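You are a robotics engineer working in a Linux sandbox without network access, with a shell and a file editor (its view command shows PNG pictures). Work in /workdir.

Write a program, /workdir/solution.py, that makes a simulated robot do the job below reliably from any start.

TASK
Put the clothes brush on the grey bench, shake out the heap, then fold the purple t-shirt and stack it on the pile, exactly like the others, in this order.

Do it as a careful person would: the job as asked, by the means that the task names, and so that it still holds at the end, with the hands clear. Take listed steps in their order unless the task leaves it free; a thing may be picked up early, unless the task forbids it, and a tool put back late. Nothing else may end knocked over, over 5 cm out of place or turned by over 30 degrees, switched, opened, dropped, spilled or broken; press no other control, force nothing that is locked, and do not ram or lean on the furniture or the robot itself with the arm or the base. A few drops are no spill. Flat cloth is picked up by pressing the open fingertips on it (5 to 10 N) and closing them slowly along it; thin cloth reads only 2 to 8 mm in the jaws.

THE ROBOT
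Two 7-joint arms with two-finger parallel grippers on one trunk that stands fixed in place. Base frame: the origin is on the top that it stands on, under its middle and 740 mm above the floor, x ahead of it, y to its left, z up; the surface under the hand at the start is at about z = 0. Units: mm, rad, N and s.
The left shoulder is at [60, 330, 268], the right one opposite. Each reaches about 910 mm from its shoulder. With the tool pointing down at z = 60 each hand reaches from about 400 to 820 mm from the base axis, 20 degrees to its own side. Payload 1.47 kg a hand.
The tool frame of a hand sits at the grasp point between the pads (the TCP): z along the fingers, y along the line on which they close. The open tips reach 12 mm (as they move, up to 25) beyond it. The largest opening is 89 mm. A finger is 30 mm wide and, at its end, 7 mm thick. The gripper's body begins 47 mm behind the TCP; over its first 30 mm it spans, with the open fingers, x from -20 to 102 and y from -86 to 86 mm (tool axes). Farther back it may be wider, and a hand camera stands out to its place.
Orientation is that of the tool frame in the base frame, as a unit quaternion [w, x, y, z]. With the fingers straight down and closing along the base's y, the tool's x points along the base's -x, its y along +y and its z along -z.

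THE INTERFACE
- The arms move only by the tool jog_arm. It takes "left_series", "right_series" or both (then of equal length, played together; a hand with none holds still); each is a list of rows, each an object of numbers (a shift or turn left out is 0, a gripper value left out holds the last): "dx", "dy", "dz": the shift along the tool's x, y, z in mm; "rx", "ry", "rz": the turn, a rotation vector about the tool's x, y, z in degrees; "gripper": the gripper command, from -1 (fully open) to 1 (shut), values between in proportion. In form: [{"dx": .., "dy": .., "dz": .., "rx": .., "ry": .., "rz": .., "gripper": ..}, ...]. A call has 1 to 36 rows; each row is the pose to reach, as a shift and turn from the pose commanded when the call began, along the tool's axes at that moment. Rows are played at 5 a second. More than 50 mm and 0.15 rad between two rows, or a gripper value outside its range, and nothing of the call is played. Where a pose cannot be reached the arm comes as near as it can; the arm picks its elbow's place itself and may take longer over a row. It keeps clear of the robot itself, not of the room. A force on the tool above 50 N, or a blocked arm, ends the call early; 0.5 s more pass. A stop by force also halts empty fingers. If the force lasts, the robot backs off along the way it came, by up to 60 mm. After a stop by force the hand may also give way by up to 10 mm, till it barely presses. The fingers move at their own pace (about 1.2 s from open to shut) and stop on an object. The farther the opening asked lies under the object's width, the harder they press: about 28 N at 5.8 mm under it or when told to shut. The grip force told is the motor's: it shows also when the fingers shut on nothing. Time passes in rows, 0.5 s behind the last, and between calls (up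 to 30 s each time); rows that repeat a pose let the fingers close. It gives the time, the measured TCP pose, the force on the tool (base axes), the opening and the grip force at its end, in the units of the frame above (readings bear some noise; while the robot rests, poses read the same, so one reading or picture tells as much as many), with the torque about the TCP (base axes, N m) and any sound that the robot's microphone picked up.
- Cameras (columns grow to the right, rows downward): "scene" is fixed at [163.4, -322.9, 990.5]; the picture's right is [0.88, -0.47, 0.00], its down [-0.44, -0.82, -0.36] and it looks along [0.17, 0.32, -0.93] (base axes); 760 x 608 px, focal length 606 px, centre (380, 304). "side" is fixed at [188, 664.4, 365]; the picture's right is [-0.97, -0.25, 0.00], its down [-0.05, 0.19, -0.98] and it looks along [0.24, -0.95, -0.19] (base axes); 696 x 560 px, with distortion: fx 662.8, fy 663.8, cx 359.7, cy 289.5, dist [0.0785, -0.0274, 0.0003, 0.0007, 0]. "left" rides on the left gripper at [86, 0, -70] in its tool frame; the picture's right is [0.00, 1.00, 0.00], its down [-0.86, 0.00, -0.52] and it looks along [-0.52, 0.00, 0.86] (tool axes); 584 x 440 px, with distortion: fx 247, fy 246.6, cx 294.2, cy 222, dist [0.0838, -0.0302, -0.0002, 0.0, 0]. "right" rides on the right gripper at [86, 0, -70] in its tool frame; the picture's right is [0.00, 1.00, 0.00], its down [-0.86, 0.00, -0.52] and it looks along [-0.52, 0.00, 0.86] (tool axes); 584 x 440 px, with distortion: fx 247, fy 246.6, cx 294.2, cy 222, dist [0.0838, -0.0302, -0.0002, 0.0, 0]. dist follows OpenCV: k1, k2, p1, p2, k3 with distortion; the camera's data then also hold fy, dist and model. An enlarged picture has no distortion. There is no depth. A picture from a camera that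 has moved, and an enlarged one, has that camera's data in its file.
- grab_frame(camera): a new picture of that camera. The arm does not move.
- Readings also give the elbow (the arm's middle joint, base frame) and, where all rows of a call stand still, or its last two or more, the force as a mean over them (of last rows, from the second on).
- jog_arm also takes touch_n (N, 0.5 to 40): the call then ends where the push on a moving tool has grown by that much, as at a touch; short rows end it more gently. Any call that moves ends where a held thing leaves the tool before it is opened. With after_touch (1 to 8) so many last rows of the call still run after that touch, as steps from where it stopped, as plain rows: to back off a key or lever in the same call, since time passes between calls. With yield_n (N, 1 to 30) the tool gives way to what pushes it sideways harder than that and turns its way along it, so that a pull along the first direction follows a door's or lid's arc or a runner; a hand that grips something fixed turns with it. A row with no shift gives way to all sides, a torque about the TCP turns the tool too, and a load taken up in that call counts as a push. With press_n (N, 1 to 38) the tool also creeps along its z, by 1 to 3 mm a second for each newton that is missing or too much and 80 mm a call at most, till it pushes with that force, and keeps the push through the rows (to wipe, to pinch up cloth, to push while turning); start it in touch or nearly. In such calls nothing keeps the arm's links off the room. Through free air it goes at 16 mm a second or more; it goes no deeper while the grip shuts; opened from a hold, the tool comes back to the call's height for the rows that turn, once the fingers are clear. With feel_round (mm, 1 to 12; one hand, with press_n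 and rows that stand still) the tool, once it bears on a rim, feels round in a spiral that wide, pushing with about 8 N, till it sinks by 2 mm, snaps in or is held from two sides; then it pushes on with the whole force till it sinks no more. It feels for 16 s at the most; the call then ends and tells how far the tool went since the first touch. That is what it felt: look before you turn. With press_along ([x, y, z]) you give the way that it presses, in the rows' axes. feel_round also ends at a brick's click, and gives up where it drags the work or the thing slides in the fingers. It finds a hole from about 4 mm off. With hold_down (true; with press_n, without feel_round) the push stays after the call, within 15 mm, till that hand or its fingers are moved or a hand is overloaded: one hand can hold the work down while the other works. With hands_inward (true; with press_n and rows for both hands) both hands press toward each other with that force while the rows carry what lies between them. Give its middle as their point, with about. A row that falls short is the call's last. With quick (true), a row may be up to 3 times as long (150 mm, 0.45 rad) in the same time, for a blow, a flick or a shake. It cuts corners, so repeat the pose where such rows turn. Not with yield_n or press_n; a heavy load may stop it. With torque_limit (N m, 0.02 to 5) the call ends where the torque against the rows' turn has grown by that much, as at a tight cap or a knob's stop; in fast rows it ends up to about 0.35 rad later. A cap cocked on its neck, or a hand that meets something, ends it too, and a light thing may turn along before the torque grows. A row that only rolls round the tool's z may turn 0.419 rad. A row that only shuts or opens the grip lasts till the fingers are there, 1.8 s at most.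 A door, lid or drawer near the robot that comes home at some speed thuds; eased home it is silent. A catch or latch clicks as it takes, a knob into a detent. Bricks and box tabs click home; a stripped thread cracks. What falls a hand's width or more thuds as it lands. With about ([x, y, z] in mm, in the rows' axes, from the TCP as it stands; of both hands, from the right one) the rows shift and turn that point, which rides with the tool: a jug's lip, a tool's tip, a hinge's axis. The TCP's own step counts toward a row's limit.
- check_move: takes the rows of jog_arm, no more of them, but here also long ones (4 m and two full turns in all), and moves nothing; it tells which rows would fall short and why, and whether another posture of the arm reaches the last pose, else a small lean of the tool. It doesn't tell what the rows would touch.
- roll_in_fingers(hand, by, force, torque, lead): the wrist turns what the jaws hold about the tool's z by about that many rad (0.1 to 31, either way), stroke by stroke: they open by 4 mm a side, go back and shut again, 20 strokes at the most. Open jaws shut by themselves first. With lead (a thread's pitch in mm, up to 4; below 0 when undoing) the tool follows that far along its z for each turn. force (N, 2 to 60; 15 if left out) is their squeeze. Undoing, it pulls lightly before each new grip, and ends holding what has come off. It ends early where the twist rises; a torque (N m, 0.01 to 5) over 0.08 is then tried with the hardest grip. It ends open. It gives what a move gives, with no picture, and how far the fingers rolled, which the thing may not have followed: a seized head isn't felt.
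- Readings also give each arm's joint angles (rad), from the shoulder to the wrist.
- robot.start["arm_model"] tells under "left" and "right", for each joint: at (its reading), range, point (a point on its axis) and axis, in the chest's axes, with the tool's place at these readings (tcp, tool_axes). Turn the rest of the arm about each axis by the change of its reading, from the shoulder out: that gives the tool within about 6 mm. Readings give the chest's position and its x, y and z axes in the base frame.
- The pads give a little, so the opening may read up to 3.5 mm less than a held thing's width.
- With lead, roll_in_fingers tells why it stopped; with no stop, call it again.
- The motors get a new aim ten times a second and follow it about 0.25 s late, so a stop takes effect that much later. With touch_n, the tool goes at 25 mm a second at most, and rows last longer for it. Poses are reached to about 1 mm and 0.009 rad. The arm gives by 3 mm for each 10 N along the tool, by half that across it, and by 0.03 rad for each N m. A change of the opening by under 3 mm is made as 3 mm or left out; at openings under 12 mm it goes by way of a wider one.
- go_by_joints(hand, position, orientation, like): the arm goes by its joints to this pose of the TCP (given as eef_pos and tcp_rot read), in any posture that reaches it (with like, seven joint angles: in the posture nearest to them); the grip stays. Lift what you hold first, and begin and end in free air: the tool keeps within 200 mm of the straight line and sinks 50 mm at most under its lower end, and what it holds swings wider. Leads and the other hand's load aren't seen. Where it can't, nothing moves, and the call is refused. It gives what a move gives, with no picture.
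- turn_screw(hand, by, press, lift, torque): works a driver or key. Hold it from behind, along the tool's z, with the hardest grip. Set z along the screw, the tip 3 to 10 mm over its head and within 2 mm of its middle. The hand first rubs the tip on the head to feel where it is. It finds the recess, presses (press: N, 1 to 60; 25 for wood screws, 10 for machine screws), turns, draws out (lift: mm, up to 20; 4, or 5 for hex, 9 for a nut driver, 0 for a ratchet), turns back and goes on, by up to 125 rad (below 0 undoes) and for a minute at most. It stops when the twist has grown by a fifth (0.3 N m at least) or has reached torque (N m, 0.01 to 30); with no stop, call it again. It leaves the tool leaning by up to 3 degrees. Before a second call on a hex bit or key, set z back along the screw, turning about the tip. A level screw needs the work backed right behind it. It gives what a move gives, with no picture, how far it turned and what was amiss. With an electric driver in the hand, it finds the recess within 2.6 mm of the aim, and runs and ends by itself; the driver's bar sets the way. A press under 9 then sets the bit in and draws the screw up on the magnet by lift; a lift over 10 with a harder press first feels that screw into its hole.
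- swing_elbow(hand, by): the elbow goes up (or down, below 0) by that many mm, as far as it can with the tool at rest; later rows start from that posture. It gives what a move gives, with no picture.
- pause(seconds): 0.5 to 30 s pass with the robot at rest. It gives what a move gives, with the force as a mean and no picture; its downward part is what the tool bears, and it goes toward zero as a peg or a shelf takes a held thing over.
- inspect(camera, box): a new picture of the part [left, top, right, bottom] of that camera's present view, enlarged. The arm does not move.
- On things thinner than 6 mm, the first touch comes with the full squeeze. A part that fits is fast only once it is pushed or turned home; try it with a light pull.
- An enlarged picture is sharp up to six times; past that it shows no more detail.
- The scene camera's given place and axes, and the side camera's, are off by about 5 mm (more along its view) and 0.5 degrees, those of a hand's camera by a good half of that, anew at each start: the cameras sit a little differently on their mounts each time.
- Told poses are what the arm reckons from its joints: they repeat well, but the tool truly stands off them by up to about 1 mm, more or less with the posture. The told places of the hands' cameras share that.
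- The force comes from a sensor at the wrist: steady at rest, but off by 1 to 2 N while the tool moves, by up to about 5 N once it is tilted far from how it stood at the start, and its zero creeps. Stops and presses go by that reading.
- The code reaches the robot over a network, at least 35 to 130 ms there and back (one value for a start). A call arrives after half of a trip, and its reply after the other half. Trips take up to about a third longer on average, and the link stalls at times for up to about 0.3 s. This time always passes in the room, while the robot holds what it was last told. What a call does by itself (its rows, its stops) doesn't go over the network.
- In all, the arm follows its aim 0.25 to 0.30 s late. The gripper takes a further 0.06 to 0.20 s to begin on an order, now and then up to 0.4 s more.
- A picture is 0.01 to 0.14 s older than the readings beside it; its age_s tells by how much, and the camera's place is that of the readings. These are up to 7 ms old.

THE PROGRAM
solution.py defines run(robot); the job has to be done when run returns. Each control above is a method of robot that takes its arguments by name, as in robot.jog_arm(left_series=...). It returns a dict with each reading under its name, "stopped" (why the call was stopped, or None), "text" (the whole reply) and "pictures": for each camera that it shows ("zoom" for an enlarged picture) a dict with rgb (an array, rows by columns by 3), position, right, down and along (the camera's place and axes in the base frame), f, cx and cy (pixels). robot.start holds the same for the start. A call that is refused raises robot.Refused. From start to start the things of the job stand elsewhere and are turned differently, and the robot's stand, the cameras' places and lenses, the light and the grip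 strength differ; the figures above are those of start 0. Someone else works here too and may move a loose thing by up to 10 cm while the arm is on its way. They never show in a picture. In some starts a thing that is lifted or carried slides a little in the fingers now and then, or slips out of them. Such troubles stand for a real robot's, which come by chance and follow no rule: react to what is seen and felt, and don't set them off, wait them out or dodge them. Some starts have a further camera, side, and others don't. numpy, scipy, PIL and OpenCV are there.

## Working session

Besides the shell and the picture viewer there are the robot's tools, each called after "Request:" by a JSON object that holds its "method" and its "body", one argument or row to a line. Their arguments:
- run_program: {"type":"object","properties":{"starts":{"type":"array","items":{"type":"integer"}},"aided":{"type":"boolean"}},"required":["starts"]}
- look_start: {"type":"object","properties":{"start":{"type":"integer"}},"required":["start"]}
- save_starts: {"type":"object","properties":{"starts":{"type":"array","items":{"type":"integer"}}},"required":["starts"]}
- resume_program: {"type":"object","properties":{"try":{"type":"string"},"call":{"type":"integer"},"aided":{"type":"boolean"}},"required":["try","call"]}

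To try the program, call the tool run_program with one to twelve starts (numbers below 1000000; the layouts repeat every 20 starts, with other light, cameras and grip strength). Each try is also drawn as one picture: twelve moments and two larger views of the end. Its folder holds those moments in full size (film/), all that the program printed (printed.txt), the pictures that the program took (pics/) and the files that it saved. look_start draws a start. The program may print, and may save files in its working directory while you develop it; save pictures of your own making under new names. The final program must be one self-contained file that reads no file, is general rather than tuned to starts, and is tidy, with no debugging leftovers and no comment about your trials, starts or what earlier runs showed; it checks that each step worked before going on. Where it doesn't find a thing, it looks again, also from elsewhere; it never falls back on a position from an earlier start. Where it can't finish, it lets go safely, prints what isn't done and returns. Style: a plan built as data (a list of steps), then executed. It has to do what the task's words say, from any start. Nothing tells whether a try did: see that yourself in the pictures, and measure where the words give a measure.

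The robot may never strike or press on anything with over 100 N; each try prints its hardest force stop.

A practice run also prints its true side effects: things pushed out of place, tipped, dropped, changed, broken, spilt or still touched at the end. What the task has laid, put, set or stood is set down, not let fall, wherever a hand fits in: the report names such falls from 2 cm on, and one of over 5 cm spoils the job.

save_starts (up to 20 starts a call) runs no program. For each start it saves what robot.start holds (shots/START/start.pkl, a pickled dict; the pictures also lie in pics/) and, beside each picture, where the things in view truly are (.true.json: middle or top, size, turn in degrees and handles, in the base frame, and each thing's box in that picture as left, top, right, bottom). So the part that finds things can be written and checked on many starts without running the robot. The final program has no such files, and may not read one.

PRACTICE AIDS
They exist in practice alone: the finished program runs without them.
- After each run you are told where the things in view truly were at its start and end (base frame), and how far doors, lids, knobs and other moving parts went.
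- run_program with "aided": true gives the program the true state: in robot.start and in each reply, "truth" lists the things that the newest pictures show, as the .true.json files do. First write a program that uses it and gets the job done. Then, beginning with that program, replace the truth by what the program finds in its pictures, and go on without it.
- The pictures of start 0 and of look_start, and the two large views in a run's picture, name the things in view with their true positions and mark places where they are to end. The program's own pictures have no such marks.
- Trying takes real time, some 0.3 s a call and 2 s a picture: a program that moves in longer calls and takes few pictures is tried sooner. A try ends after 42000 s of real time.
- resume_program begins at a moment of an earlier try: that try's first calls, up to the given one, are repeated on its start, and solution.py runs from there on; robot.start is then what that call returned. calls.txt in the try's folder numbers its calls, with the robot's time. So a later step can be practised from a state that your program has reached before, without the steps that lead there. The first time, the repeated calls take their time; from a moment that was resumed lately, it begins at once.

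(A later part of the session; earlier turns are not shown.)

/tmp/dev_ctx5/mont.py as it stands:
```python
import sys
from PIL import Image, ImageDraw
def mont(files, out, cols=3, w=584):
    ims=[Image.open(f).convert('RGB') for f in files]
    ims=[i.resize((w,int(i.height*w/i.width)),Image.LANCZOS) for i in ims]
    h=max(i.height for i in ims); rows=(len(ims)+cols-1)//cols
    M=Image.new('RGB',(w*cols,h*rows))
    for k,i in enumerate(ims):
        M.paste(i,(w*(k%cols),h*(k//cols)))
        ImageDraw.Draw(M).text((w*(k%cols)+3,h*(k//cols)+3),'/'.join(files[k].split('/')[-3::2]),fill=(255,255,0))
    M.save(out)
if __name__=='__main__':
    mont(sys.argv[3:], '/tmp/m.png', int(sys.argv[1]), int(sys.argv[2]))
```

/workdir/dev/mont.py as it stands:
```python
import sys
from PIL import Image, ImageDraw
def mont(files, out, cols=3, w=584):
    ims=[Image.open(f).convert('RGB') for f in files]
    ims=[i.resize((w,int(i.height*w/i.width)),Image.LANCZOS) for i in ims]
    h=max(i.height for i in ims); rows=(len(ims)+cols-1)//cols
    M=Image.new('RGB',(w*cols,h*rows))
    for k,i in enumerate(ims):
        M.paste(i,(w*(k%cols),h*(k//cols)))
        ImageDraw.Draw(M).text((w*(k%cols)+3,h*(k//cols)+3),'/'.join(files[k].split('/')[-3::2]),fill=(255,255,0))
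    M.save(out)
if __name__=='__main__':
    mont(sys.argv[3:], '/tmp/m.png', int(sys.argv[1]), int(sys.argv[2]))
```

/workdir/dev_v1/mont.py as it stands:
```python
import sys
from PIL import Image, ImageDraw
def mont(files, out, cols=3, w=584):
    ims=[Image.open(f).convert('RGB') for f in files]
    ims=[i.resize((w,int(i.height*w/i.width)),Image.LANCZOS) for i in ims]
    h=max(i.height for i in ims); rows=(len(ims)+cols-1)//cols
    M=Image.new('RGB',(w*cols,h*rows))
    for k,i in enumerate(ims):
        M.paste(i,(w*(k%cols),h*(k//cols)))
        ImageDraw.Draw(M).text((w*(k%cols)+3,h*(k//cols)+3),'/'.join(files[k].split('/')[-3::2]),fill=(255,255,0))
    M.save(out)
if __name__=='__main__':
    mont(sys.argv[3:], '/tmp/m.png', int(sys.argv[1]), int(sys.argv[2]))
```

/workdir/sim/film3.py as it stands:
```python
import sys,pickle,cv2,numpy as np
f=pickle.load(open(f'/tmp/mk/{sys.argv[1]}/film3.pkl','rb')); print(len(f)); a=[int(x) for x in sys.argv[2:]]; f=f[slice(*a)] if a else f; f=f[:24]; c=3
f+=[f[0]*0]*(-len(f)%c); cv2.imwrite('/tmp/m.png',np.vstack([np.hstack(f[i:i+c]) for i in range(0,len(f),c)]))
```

View /tmp/m.png

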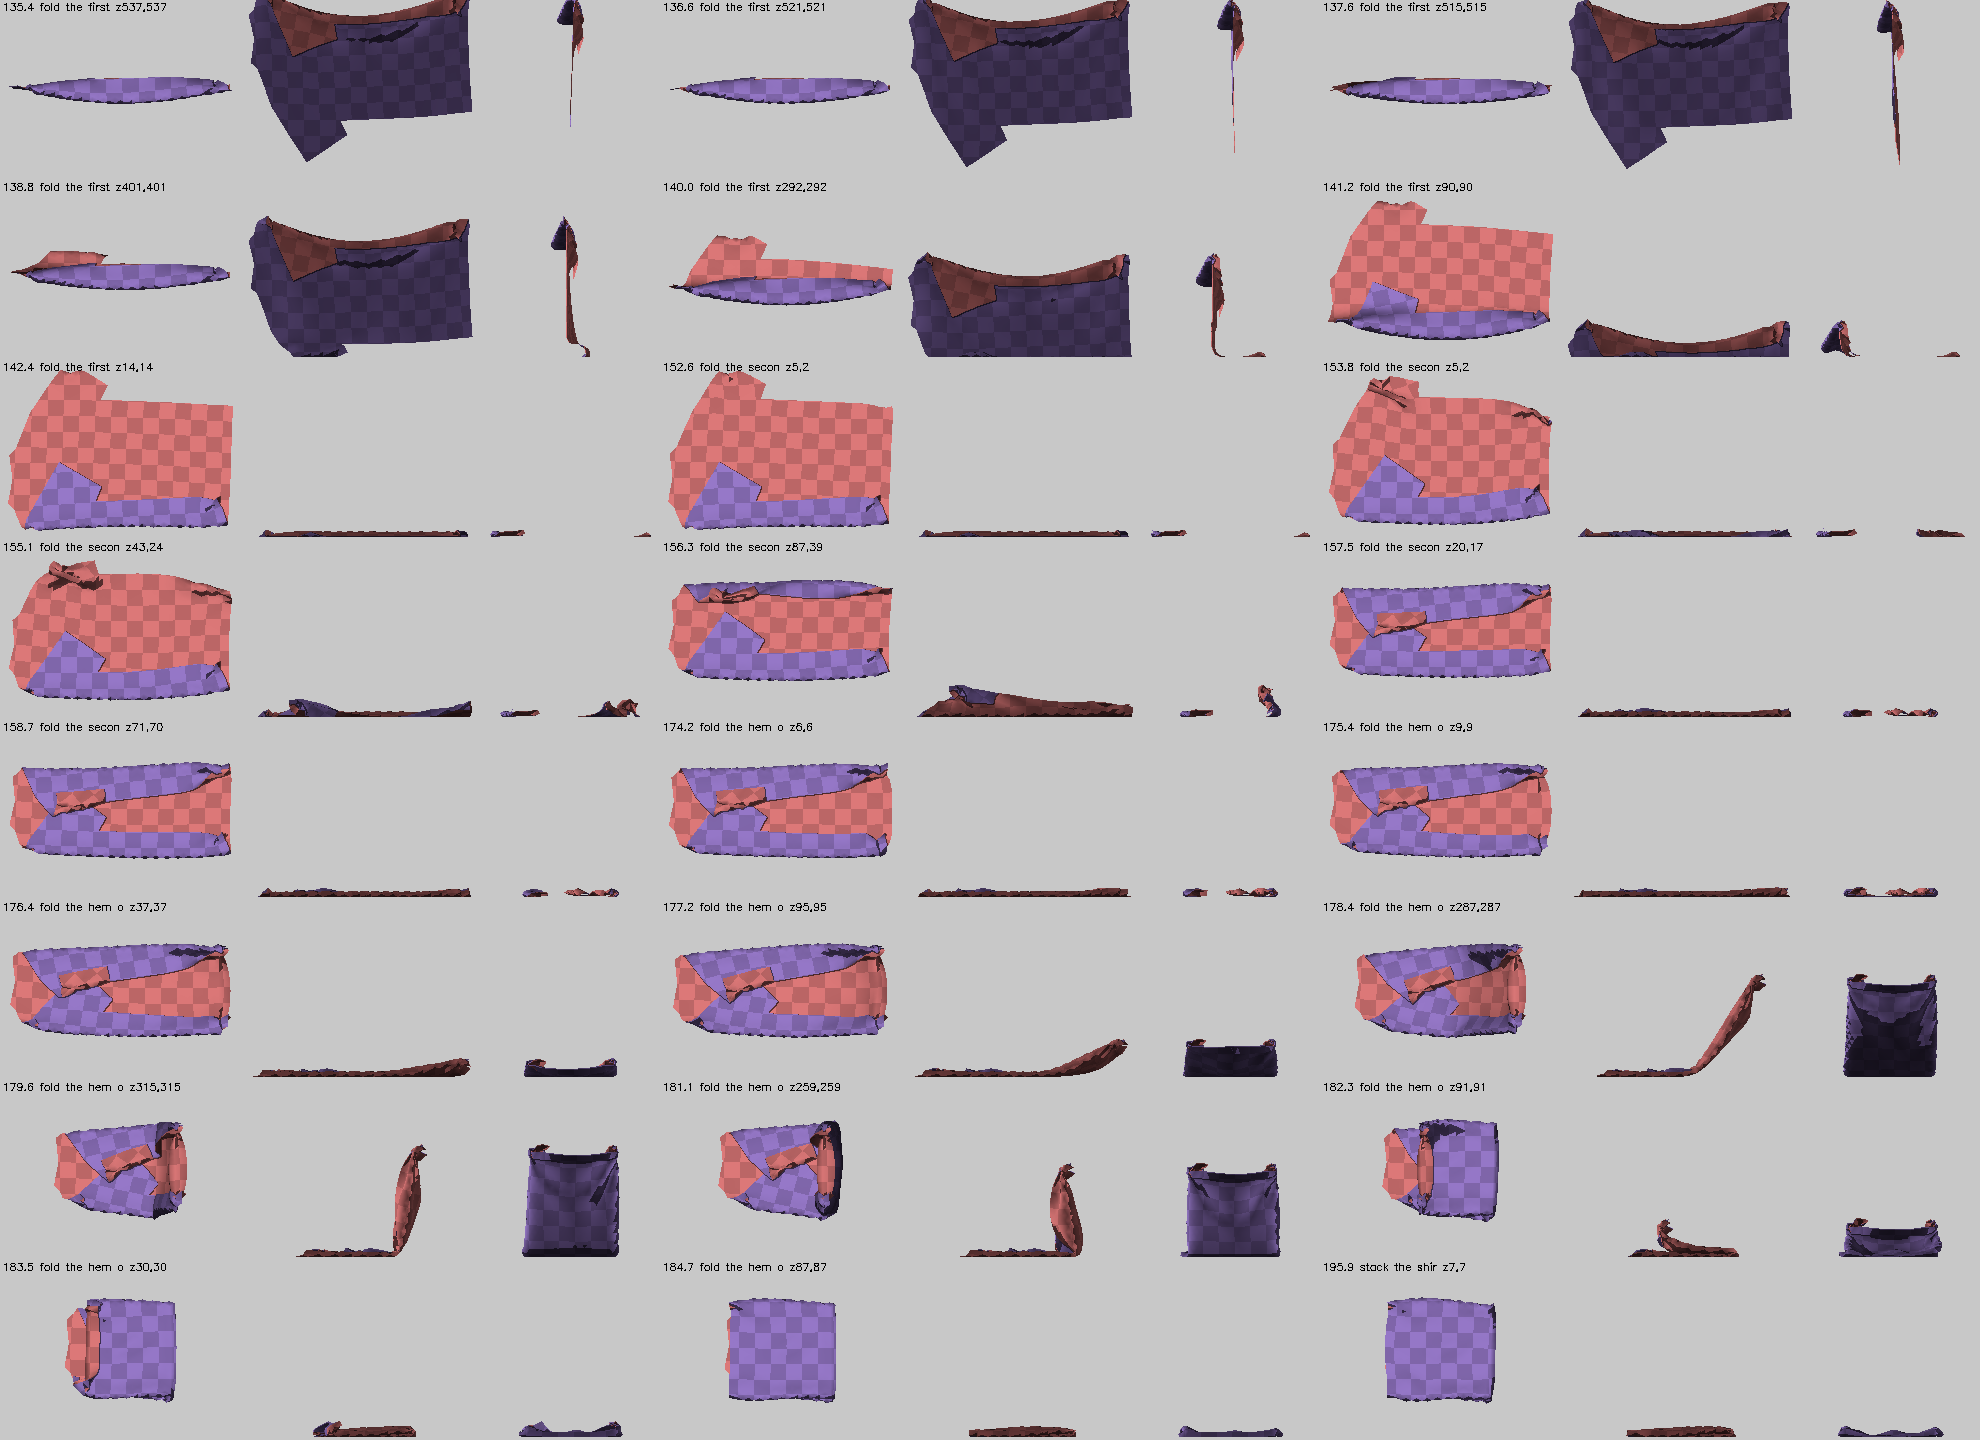

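```bash
cd /workdir && python3 sim/film3.py 3 -24 150; cat sim/x4.py sim/x5.py sim/lab.py; grep -A30 "===== stack" /tmp/mk/3/log.txt | cut -c1-200
```

```text
150
from x3 import *
def trial(a):
    c,inset,down=a; L=Lab(c).packet(); X=L.c.X; m=X[:,1]<120; lo,hi=X[m,0].min(),X[m,0].max(); w0=L.widths()
    U=L.c.U; hem=X[U[:,1]>645,1].mean()
    if inset==25 and down==55: top(L,'start')
    L.pinch([(lo+inset,down),(hi-inset,down)],g=50,w=17)
    go(L,[(.4,0,0,60),(1.2,0,200,240),(.5,0,50,80)]); L.run(1.); pic3(L,str(a))
    z=np.mean(X[L.g[0],2]); hang=z-X[:,2].min()
    go(L,[(.3,0,0,hang-z-5),(1.8,0,-hang,-(hang-30))]); L.run(.2); L.g=[]; L.run(.5); top(L); print(a,round(hem),w0,L.widths(),round(hang),flush=True); return L.ims
if __name__=='__main__':
    for c in (23,): Lab(c).packet()
    R=Pool(2).map(trial,[(23,i,d) for i in (25,38,50) for d in (55,80)]); sheet([[np.hstack(sum(R[i:i+3],[])[-6:])] for i in range(0,6,3)])
from x3 import *
def down_strip(c):
    L=Lab(c); fn=f'/tmp/dstrip{L.key}.npy'
    if not os.path.exists(fn):
        L.strip(); X=L.c.X; X[:,2]=X[:,2].max()+2-X[:,2]; X[:,0]*=-1; L.run(1.2); np.save(fn,X)
    L.c.X[:]=np.load(fn); L.c.V[:]=0; L.run(.1); return L
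def grab(L,pts,r=(16,12)):
    L.g=[np.nonzero((np.abs(L.c.U-p)<r).all(1))[0] for p in pts]
def arc(L,dy,h,T,end=20,n=12):
    t=np.linspace(0,1,n+1); y=dy*(1-np.cos(np.pi*t))/2; z=h*np.sin(np.pi*t)+end*t
    s=np.hypot(np.diff(y),np.diff(z)); go(L,[(max(.02,round(T*a/s.sum()*50)/50),0,b,c) for a,b,c in zip(s,np.diff(y),np.diff(z))])
def trial(a):
    c,h,pts=a; L=down_strip(c); X=L.c.X; w0=L.widths()
    if h==60: top(L,'start')
    grab(L,[(p,645) for p in pts]); y=X[L.g[0],1].mean()
    arc(L,45-y,h,3); L.run(.2); L.g=[]; L.run(.6); top(L,str(a)); U=L.c.U
    print(a,w0,L.widths(),[X[np.argmin(np.hypot(*(U-(p,652)).T)),:2].round().tolist() for p in (-125,0,125)],flush=True); return L.ims
if __name__=='__main__':
    down_strip(23)
    R=Pool(2).map(trial,[(23,h,p) for h,p in ((60,(0,)),(110,(0,)),(170,(0,)),(250,(0,)),(170,(-115,115)),(250,(-115,115)))]); sheet([sum(R,[])])
import os,sys; os.environ['OPENBLAS_NUM_THREADS']='1'
sys.path.insert(0,'/workdir/sim')
import numpy as np,cv2,pickle
from cloth import Cloth,K,f4
def fold(X,ax,pos,sg,zc):
    """fold material beyond pos (direction sg) round an axis at height zc"""
    s=(X[:,ax]-pos)*sg; r=X[:,2]-zc; m=s>0; R=np.abs(r); R0=R[m].mean(); a=np.minimum(s/R0,np.pi)
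    X[m,ax]=(pos+sg*(R*np.sin(a)-np.maximum(s-np.pi*R0,0)))[m]; X[m,2]=(zc+r*np.cos(a))[m]
class Lab:
    def __init__(s,c,mu=.5,muc=.55):
        s.c=Cloth(c=c,mu=mu,muc=muc); s.g=[]; s.ims=[]; s.key=f'{c}_{mu}_{muc}'
    def run(s,T,d=None):
        c=s.c; c.W[:]=1; n=int(round(T*50))
        for k in range(n):
            for i,ids in enumerate(s.g):
                c.W[ids]=0; dd=0 if d is None else np.array(d,float); dd=dd[i] if np.ndim(dd)==2 else dd
                c.V[ids,:3]=dd/T*(np.pi/2*np.sin(np.pi*(k+.5)/n))
            c.advance(20)
    def strip(s):
        fn=f'/tmp/strip{s.key}.npy'
        if not os.path.exists(fn):
            X=s.c.X; X[:,2]=40; fold(X,0,130,1,33); fold(X,0,-122,-1,25); X[:,2]-=7; s.run(1.5); np.save(fn,X)
        s.c.X[:]=np.load(fn); s.c.V[:]=0; s.run(.1); return s
    def packet(s):
        fn=f'/tmp/packet{s.key}.npy'
        if not os.path.exists(fn):
            s.strip(); X=s.c.X; X[:,2]=X[:,2]*.7+60; fold(X,1,335,1,54); X[:,2]-=X[:,2].min()-2; s.run(2); np.save(fn,X)
        s.c.X[:]=np.load(fn); s.c.V[:]=0; s.run(.1); return s
    def pinch(s,pts,ax=1,g=50,depth=99,w=20):
        c=s.c; s.g=[]; D=[]
        for p in pts:
            q=c.X[:,:2]-p; m=(np.abs(q[:,1-ax])<w)&(np.abs(np.abs(q[:,ax])-g/2)<11)
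            if callable(depth): m&=depth(c.U)
            ids=np.nonzero(m)[0]; s.g.append(ids); d=np.zeros((len(ids),3)); d[:,ax]=-q[ids,ax]+np.sign(q[ids,ax])*5; D.append(d)
        c.W[:]=1
        for k in range(40):
            for ids,d in zip(s.g,D): c.W[ids]=0; c.V[ids,:3]=d/.8
            c.advance(20)
    def pic(s,t=''):
        c=s.c; X=c.X.copy(); m=(X.max(0)+X.min(0))/2; c.X[:,:2]-=m[:2]; K['normals'](c.n,len(c.T),c.X,c.T,c.N)
        a=c.view((0,2,1),(-250,250,-20,480),3.) if X[:,2].max()>150 else c.view((0,1,2),(-250,250,-250,250),3.); c.X[:]=X; cv2.putText(a,t,(2,10),0,.35,(0,0,0)); s.ims.append(a)
    def widths(s):
        X=s.c.X; y0,y1=X[:,1].min(),X[:,1].max(); e=np.linspace(y0+15,y1-15,5)
        U=s.c.U[:,1]; w=lambda a,b:round(float(np.ptp(X[(U>a)&(U<b),0])))
        return 'sh',w(0,120),'fold',w(310,400),'hem',w(560,660),'len',round(float(y1-y0))
def sheet(rows):
    n=max(map(len,rows)); cv2.imwrite('/tmp/m.png',np.vstack([np.hstack(r+[r[0]*0]*(n-len(r))) for r in rows]))
 189.6 ===== stack the shirt on the pile real 1 min
 189.6 > end_spots (Box([324.8, 52.5], (333.0, 308.9), 89.0), 1, 42.0) 
 189.6 < end_spots {left: [454.0, 168.1], right: [199.6, 170.5]}
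 189.6 > scoop ({left: [454.0, 168.1], right: [199.6, 170.5]}, 269.0, 13.0) 
 192.9   jog 12 {quick: True}  | l [455, 198, 8, -1, 0] gap 62.0 g0.0 F[0.0, 0.0, 0.0] q3 0.0 | r [200, 201, 8, -1, 0] gap 62.0 g0.0 F[0.0, 0.0, 0.0] q3 0.0
 195.3   jog 2 {press_n: 9.0}  | l [455, 198, 5, -1, 0] gap 62.0 g0.0 F[0.0, 0.0, 0.0] q3 0.0 | r [200, 201, 5, -1, 0] gap 62.0 g0.0 F[0.0, 0.0, 0.0] q3 0.0
 198.1   jog 11 {}  | l [454, 178, 12, -1, 0] gap 7.9 g28.0 F[-0.1, 0.4, 0.0] q3 0.0 | r [200, 181, 12, -1, 0] gap 6.5 g28.0 F[0.1, -0.2, -0.1] q3 0.0
 199.5   jog 4 {}  | l [454, 143, 95, -1, 0] gap 7.9 g28.0 F[-0.1, 0.1, -0.4] q3 0.0 | r [199, 146, 95, -1, 0] gap 6.5 g28.0 F[0.2, -0.1, -0.4] q3 0.0
 206.2   jog 30 {}  | l [171, -310, 359, 70, 10] gap 7.9 g28.0 F[-0.1, 0.1, -0.6] q3 0.0 | r [195, -563, 359, 90, 0] gap 6.5 g28.0 F[-0.0, 0.2, -0.7] q3 0.0
 211.4   jog 22 {}  | l [472, -283, 170, 70, 12] gap 30.0 g0.0 F[0.0, 0.0, 0.0] q3 0.0 | r [497, -536, 170, 90, 0] gap 30.0 g0.0 F[0.0, 0.0, 0.0] q3 0.0
 214.1   jog 10 {quick: True}  | l [270, 590, 310, 51, 0] gap 89.0 g0.0 F[0.0, 0.0, 0.0] q3 0.0
 216.3   jog 8 {quick: True}  | r [303, -407, 388, -17, 22] gap 89.0 g0.0 F[0.0, 0.0, 0.0] q3 0.0
 216.3 > check_shape (Shirt, Box([357.6, -414.9], (323.3, 381.0), 7.0), (362.0, 280.0), (30, 24), 15) 
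 216.3 LENIENT the folded shirt measures 323 by 381 mm
 216.3 > check_shape (Shirt, Box([357.6, -414.9], (323.3, 381.0), 7.0), (362.0, 280.0), (90, 90), 90) 
 216.3 !!!!! stack the shirt on the pile Trouble('the folded shirt measures 323 by 381 mm')
```

View /tmp/m.png

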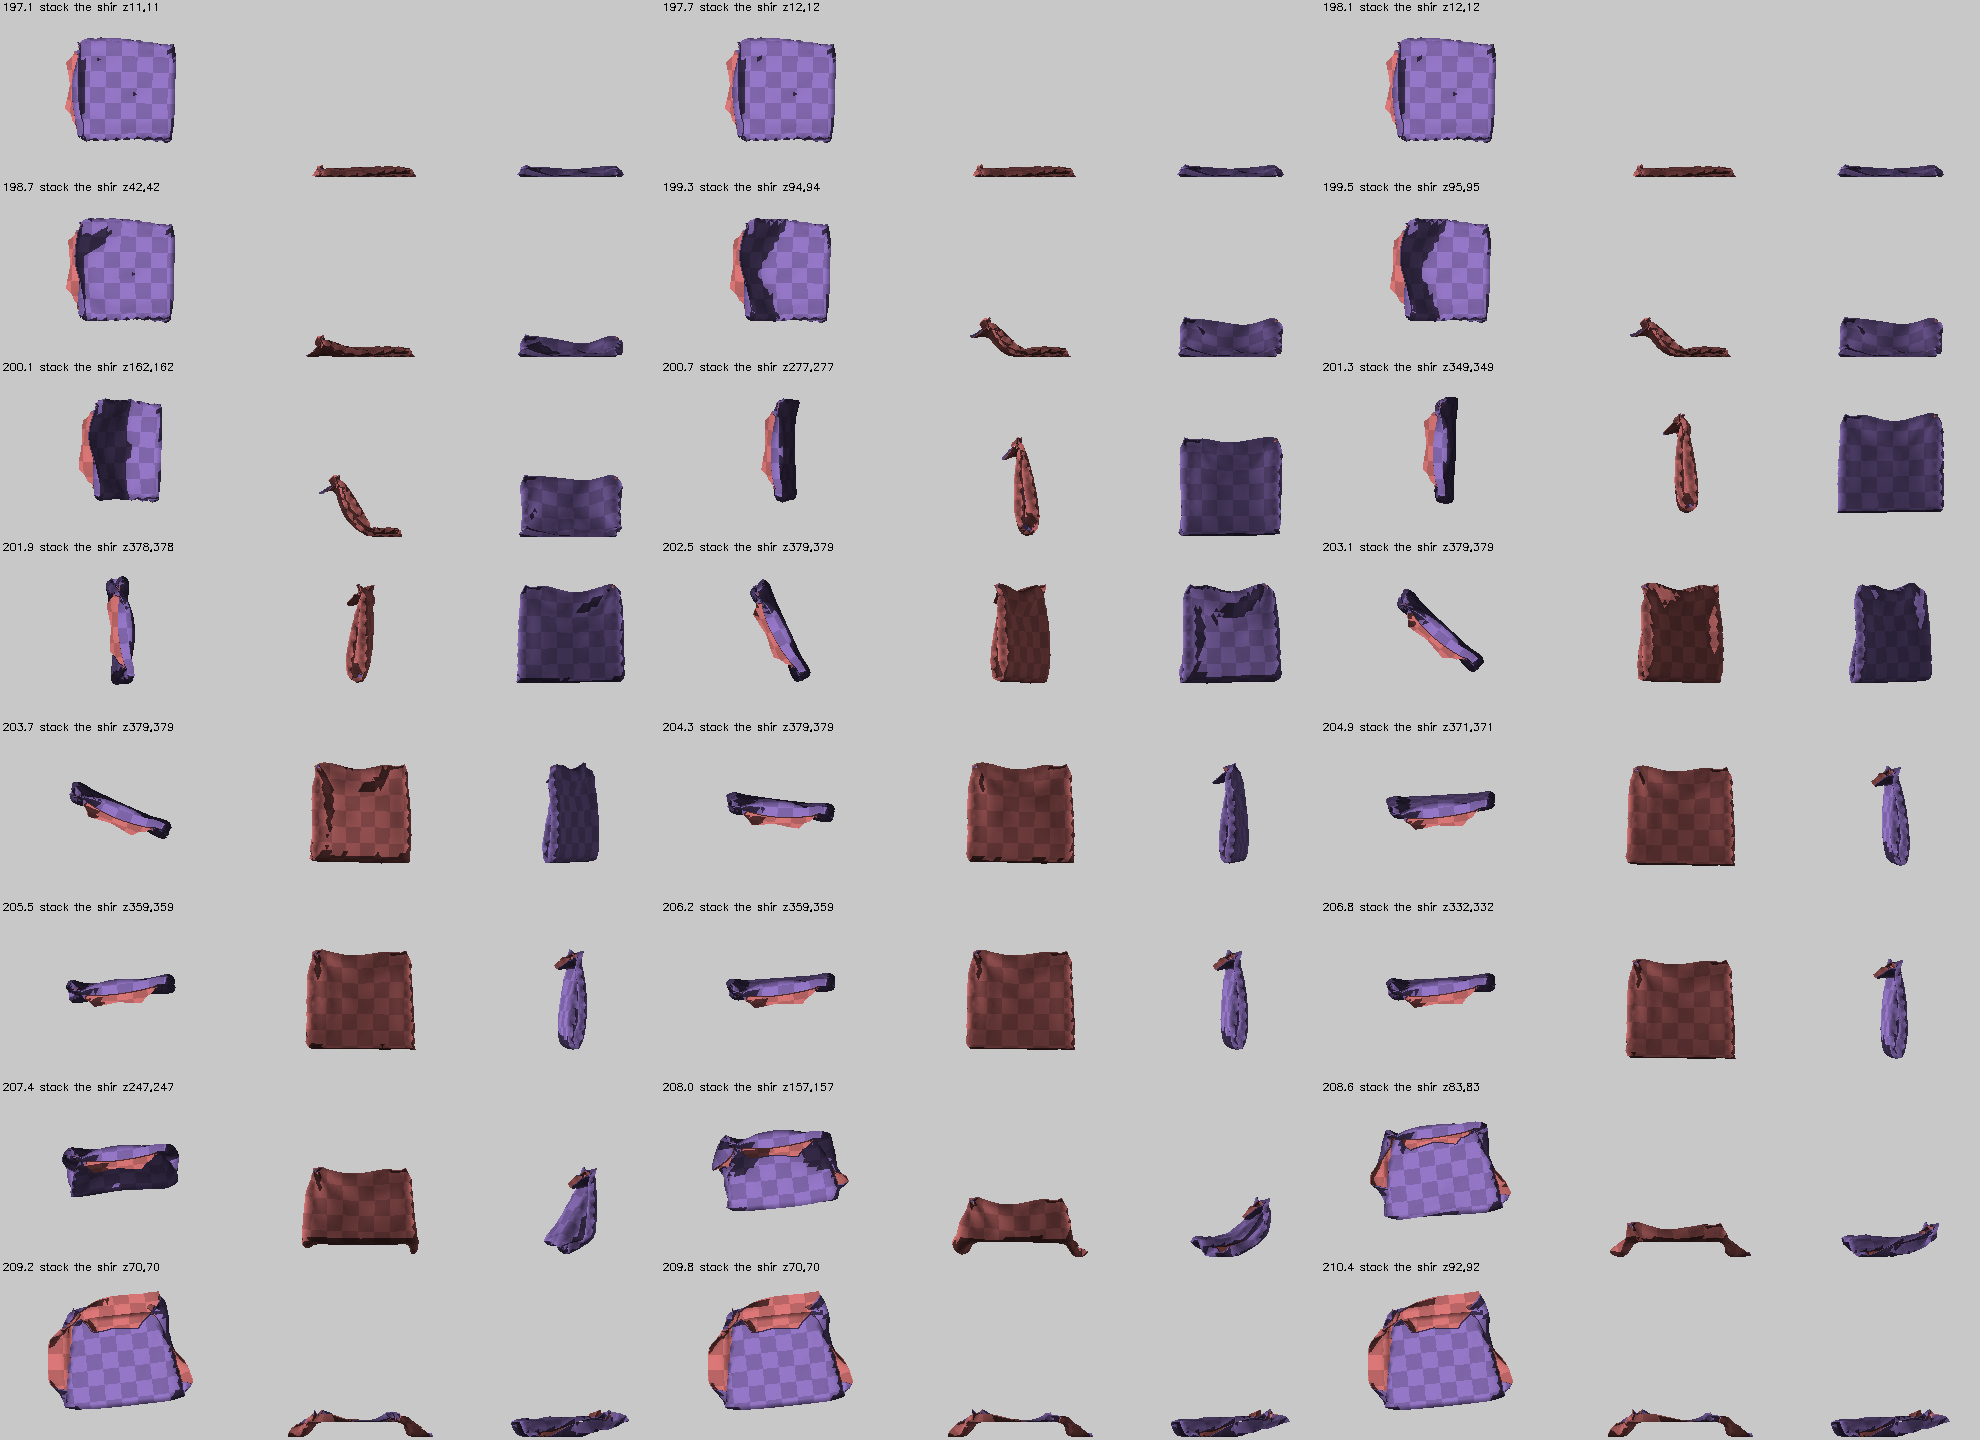

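```bash
cd /workdir/runs && grep -E "SHOT" 010_start2/log.txt | tail -6; grep -E "SHOT" 010_start19/log.txt | tail -6; ls 010_start2 010_start2/film | tr '\n' ' '; cat ../sim/cloth.py | sed -n 120,184p
```

```text
 262.1 SHOT 12 hang
 274.2 SHOT 13 see_packet
 328.2 SHOT 14 hang
 340.7 SHOT 15 see_packet
 357.5 SHOT 16 hang
 369.5 SHOT 17 see_packet
 308.3 SHOT 16 see_shirt
 330.6 SHOT 17 see_shirt
 345.3 SHOT 18 hang
 357.3 SHOT 19 see_packet
 410.2 SHOT 20 hang
 423.8 SHOT 21 see_packet
010_start2: calls.txt d01.png d02.png d03.png d04.png d05.png d06.png d07.png d08.png d09.png d10.png film film.png log.txt pics printed.txt s01.jpg s02.jpg s03.jpg s04.jpg s05.jpg s06.jpg s07.jpg s08.jpg s09.jpg s10.jpg s11.jpg s12.jpg s13.jpg s14.jpg s15.jpg s16.jpg s17.jpg solution.py  010_start2/film: 00_0s.png 01_24s.png 02_55s.png 03_98s.png 04_111s.png 05_144s.png 06_166s.png 07_199s.png 08_227s.png 09_274s.png 10_328s.png 11_373s.png             for x in range(max(0, floor(lo.x)), min(w, floor(hi.x) + 2)):
                u = ((x - a.x) * (c.y - a.y) - (y - a.y) * (c.x - a.x)) / det; v = ((b.x - a.x) * (y - a.y) - (b.y - a.y) * (x - a.x)) / det
                z = a.z + u * (b.z - a.z) + v * (c.z - a.z)
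                if u >= 0. and v >= 0. and u + v <= 1. and z < Z[y * w + x]:
                    q = A[T[3 * i]] * (1. - u - v) + A[T[3 * i + 1]] * u + A[T[3 * i + 2]] * v
                    Z[y * w + x] = z; OUT[y * w + x] = vec(q.x, q.y, q.z, det)
K = build(sort, tri_bary, add, detect, touch, step, normals, raster)
HALF = np.array([(0, -5), (72, -17), (90, 2), (203, 44), (367, 154), (285, 276), (243, 255), (240, 652)], float)
POLY = np.vstack([HALF, HALF[:0:-1] * [-1, 1]])
def f4(a): o = np.zeros((len(a), 4), 'f4'); o[:, :a.shape[1]] = a; return o
class Cloth:
    def __init__(s, h=19., c=16., mu=.5, muc=.55):
        pts = []
        for a, b in zip(POLY, np.roll(POLY, -1, 0)):
            k = max(1, round(np.linalg.norm(b - a) / h)); pts += [a + (b - a) * i / k for i in range(k)]
        pg = POLY.astype('f4')
        for j, y in enumerate(np.arange(0, 652, h * .866)):
            pts += [(x, y) for x in (np.arange(-30, 31) + .5 * (j % 2)) * h if cv2.pointPolygonTest(pg, (float(x), float(y)), True) > h * .55]
        U = np.array(pts); T = Delaunay(U).simplices
        T = T[[cv2.pointPolygonTest(pg, tuple(map(float, U[t].mean(0))), True) > 1 for t in T]]
        cr = lambda a, b: a[..., 0] * b[..., 1] - a[..., 1] * b[..., 0]
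        fl = cr(U[T[:, 1]] - U[T[:, 0]], U[T[:, 2]] - U[T[:, 0]]) < 0; T[fl] = T[fl][:, ::-1]
        ed = {}
        for t in T:
            for i in range(3): ed.setdefault(tuple(sorted((t[i], t[i - 1]))), []).append(t[i - 2])
        s.U, s.T, s.E = U, np.ascontiguousarray(T, 'i4'), np.array(list(ed), 'i4'); n = s.n = len(U)
        s.E = np.ascontiguousarray(s.E[np.random.RandomState(0).permutation(len(s.E))])
        s.EL = np.linalg.norm(U[s.E[:, 0]] - U[s.E[:, 1]], axis=1).astype('f4'); s.area = cv2.contourArea(pg)
        B, BK = [], []
        for (a, b), o in ed.items():
            if len(o) == 2:
                e = U[b] - U[a]; l = np.linalg.norm(e); t = [(U[k] - U[a]) @ e / l / l for k in o]; hh = [abs(cr(e, U[k] - U[a])) / l for k in o]
                k = np.array([-(1 - t[0]) / hh[0] - (1 - t[1]) / hh[1], -t[0] / hh[0] - t[1] / hh[1], 1 / hh[0], 1 / hh[1]])
                B.append([a, b, *o]); BK.append(k * np.sqrt(9810 * c ** 3 * 2 * l / sum(hh) / (s.area / n) * DT))
        s.B, s.BK = np.array(B, 'i4'), np.array(BK, 'f4'); s.mu, s.muc = mu, muc
        s.X = f4(U); s.X[:, 2] = 2; s.V, s.P, s.N, s.F = (np.zeros((n, 4), 'f4') for _ in range(4)); s.W = np.ones(n, 'f4')
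        nt, ne = len(T), len(s.E); s.O1 = np.arange(n + nt, dtype='i4'); s.O2 = np.arange(n + nt, n + nt + ne, dtype='i4')
        s.LO, s.HI, s.SL, s.SH = (np.zeros((n + nt + ne, 4), 'f4') for _ in range(4))
        s.CI = np.zeros(4 * MAXC, 'i4'); s.CW, s.CN = np.zeros((MAXC, 4), 'f4'), np.zeros((MAXC, 4), 'f4')
        s.OB = np.zeros((0, 4), 'f4'); s.wall = s.left = 1e5
    def advance(s, ms):
        s.F[:] = 0; K['normals'](s.n, len(s.T), s.X, s.T, s.N)
        k = 5 if np.abs(s.V).max() > 250 else 10
        for _ in range(ms // k):
            s.m = K['detect'](s.n, len(s.E), len(s.T), s.X, s.V, s.E, s.T, s.O1, s.O2, s.LO, s.HI, s.SL, s.SH, s.CI, s.CW, s.CN, k * DT)
            K['step'](k, s.n, len(s.E), len(s.B), s.m, s.X, s.V, s.P, s.W, s.N, s.E, s.EL, s.B, s.BK, s.CI, s.CW, s.CN, s.F, len(s.OB) // 2, s.OB, s.wall, s.left, s.mu, s.muc)
        s.F *= .15 / s.n * 1e-3 / DT ** 2 / ms
    def view(s, axes=(0, 1, 2), box=(-500, 500, -500, 500), res=2.):
        w, h = int((box[1] - box[0]) / res), int((box[3] - box[2]) / res); X = s.X
        S = f4(np.c_[(X[:, axes[0]] - box[0]) / res, (box[3] - X[:, axes[1]]) / res, 5000 - X[:, axes[2]]]); Z = np.full((h, w), 1e4, 'f4'); O = np.zeros((h, w, 4), 'f4')
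        K['raster'](len(s.T), s.T, S, f4(np.c_[s.U, np.abs(s.N[:, axes[2]])]), w, h, Z, O)
        im = np.where((O[..., 3:] > 0), [200, 120, 150], [120, 120, 220]) * (.4 + .6 * O[..., 2:3]) * (1 - .15 * ((O[..., :1] // 48 + O[..., 1:2] // 48) % 2))
        im[cv2.dilate(-Z, np.ones((2, 2))) + Z > 2] *= .4; im[Z > 9e3] = 200; return im.astype('u1')
if __name__ == '__main__':
    import time
    c = Cloth(); print(c.n, len(c.E)); c.X[:, 1] -= 300; ims = []
    def go(ids, d, T):
        t = time.time(); c.W[:] = 1; c.W[ids] = 0; c.V[ids, :3] = np.array(d) / T
        for _ in range(int(T * 50)): c.advance(20)
        print('%.2f s/s' % ((time.time() - t) / T), c.m, c.F[ids].sum(0).round(2), np.abs(c.V).max(), c.X[:, 2].min(), c.X[:, 2].max())
        ims.append(np.vstack([c.view(res=4), c.view((1, 2, 0), (-500, 500, -50, 950), 4)]))
    near = lambda p: np.nonzero(np.linalg.norm(c.U - p, axis=1) < 20)[0]
    go(near([60, 300]), [0, 0, 600], 2); go(near([60, 300]), [0, 0, -500], 2); go([], [0, 0, 0], 1)
    go(near([235, 645]), [0, 0, 900], 3); go(near([235, 645]), [0, 0, 0], 1); go(near([235, 645]), [0, -700, -880], 4); go([], [0, 0, 0], 1)
    cv2.imwrite('/tmp/m.png', np.hstack(ims))
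```

```bash
cd /workdir/runs && python3 - <<'E'
import cv2,numpy as np
fs=['010_start2/s11.jpg','010_start2/s12.jpg','010_start2/s13.jpg','010_start19/s17.jpg','010_start19/s18.jpg','010_start19/s19.jpg','010_start8/s17.jpg','010_start8/s18.jpg','010_start13/s31.jpg']
for f in fs:
    im=cv2.imread(f); print(f, None if im is None else im.shape)
E
grep SHOT 010_start8/log.txt | tail -8; grep SHOT 010_start13/log.txt | tail -8; python3 ../dev/mont.py 2 950 010_start2/s11.jpg 010_start2/s12.jpg 010_start2/s13.jpg 010_start19/s17.jpg 010_start19/s18.jpg 010_start19/s19.jpg
```

```text
010_start2/s11.jpg (560, 1400, 3)
010_start2/s12.jpg (560, 1400, 3)
010_start2/s13.jpg (560, 1400, 3)
010_start19/s17.jpg (560, 1400, 3)
010_start19/s18.jpg (560, 1400, 3)
010_start19/s19.jpg (560, 1400, 3)
010_start8/s17.jpg (560, 1400, 3)
010_start8/s18.jpg (560, 1400, 3)
010_start13/s31.jpg (560, 1400, 3)
 679.2 SHOT 40 pull_taut
 682.9 SHOT 41 hang
 695.2 SHOT 42 see_shirt
 709.9 SHOT 43 pull_taut
 713.6 SHOT 44 hang
 726.2 SHOT 45 see_shirt
 731.4 SHOT 46 see_shirt
 770.2 SHOT 47 see_shirt
 620.8 SHOT 39 see_shirt
 646.5 SHOT 40 see_shirt
 656.2 SHOT 41 see_shirt
 677.9 SHOT 42 shake_and_trail
 695.1 SHOT 43 pull_taut
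 698.5 SHOT 44 hang
 709.5 SHOT 45 see_shirt
 727.1 SHOT 46 pull_taut
```

View /tmp/m.png

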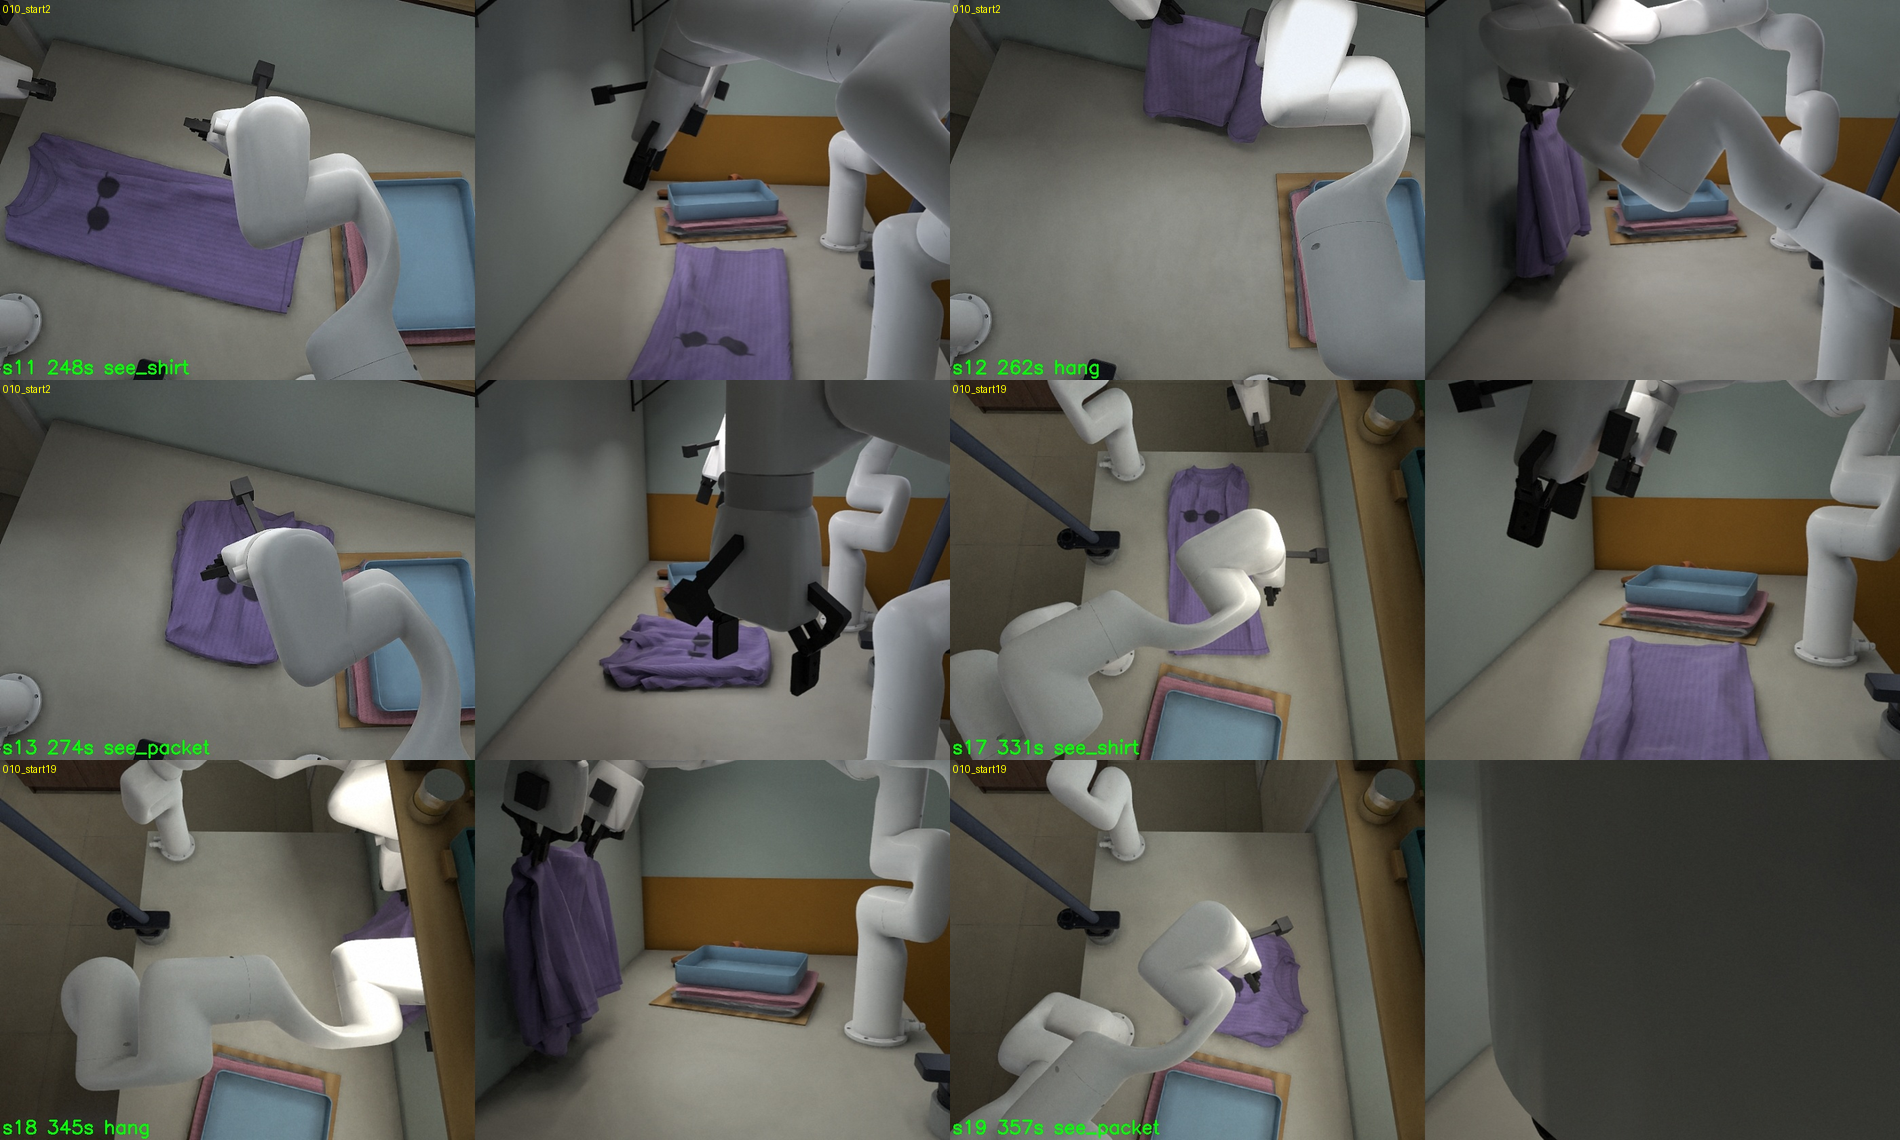

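```bash
cd /workdir/runs && ls 010_start19/pics | grep side | tail -8 | tr '\n' ' '; ls 010_start2/pics | grep side | tail -14 | tr '\n' ' '; python3 - <<'E'
import cv2,numpy as np
a=cv2.imread('010_start19/s17.jpg')[330:560,700+200:700+560]
b=cv2.imread('010_start2/s11.jpg')[330:560,700+190:700+550]
c=cv2.imread('010_start2/s13.jpg')[290:520,700+130:700+490]
d=cv2.imread('010_start2/s15.jpg')[230:460,700+150:700+510]
m=np.vstack([np.hstack([a,b]),np.hstack([c,d])]); cv2.imwrite('/tmp/m.png',cv2.resize(m,None,fx=2.5,fy=2.5,interpolation=cv2.INTER_CUBIC))
E
```

```text
175_side.json 175_side.png 181_side.json 181_side.png 202_side.json 202_side.png 208_side.json 208_side.png 136_side.json 136_side.png 142_side.json 142_side.png 148_side.json 148_side.png 170_side.json 170_side.png 176_side.json 176_side.png 181_side.json 181_side.png 187_side.json 187_side.png 
```

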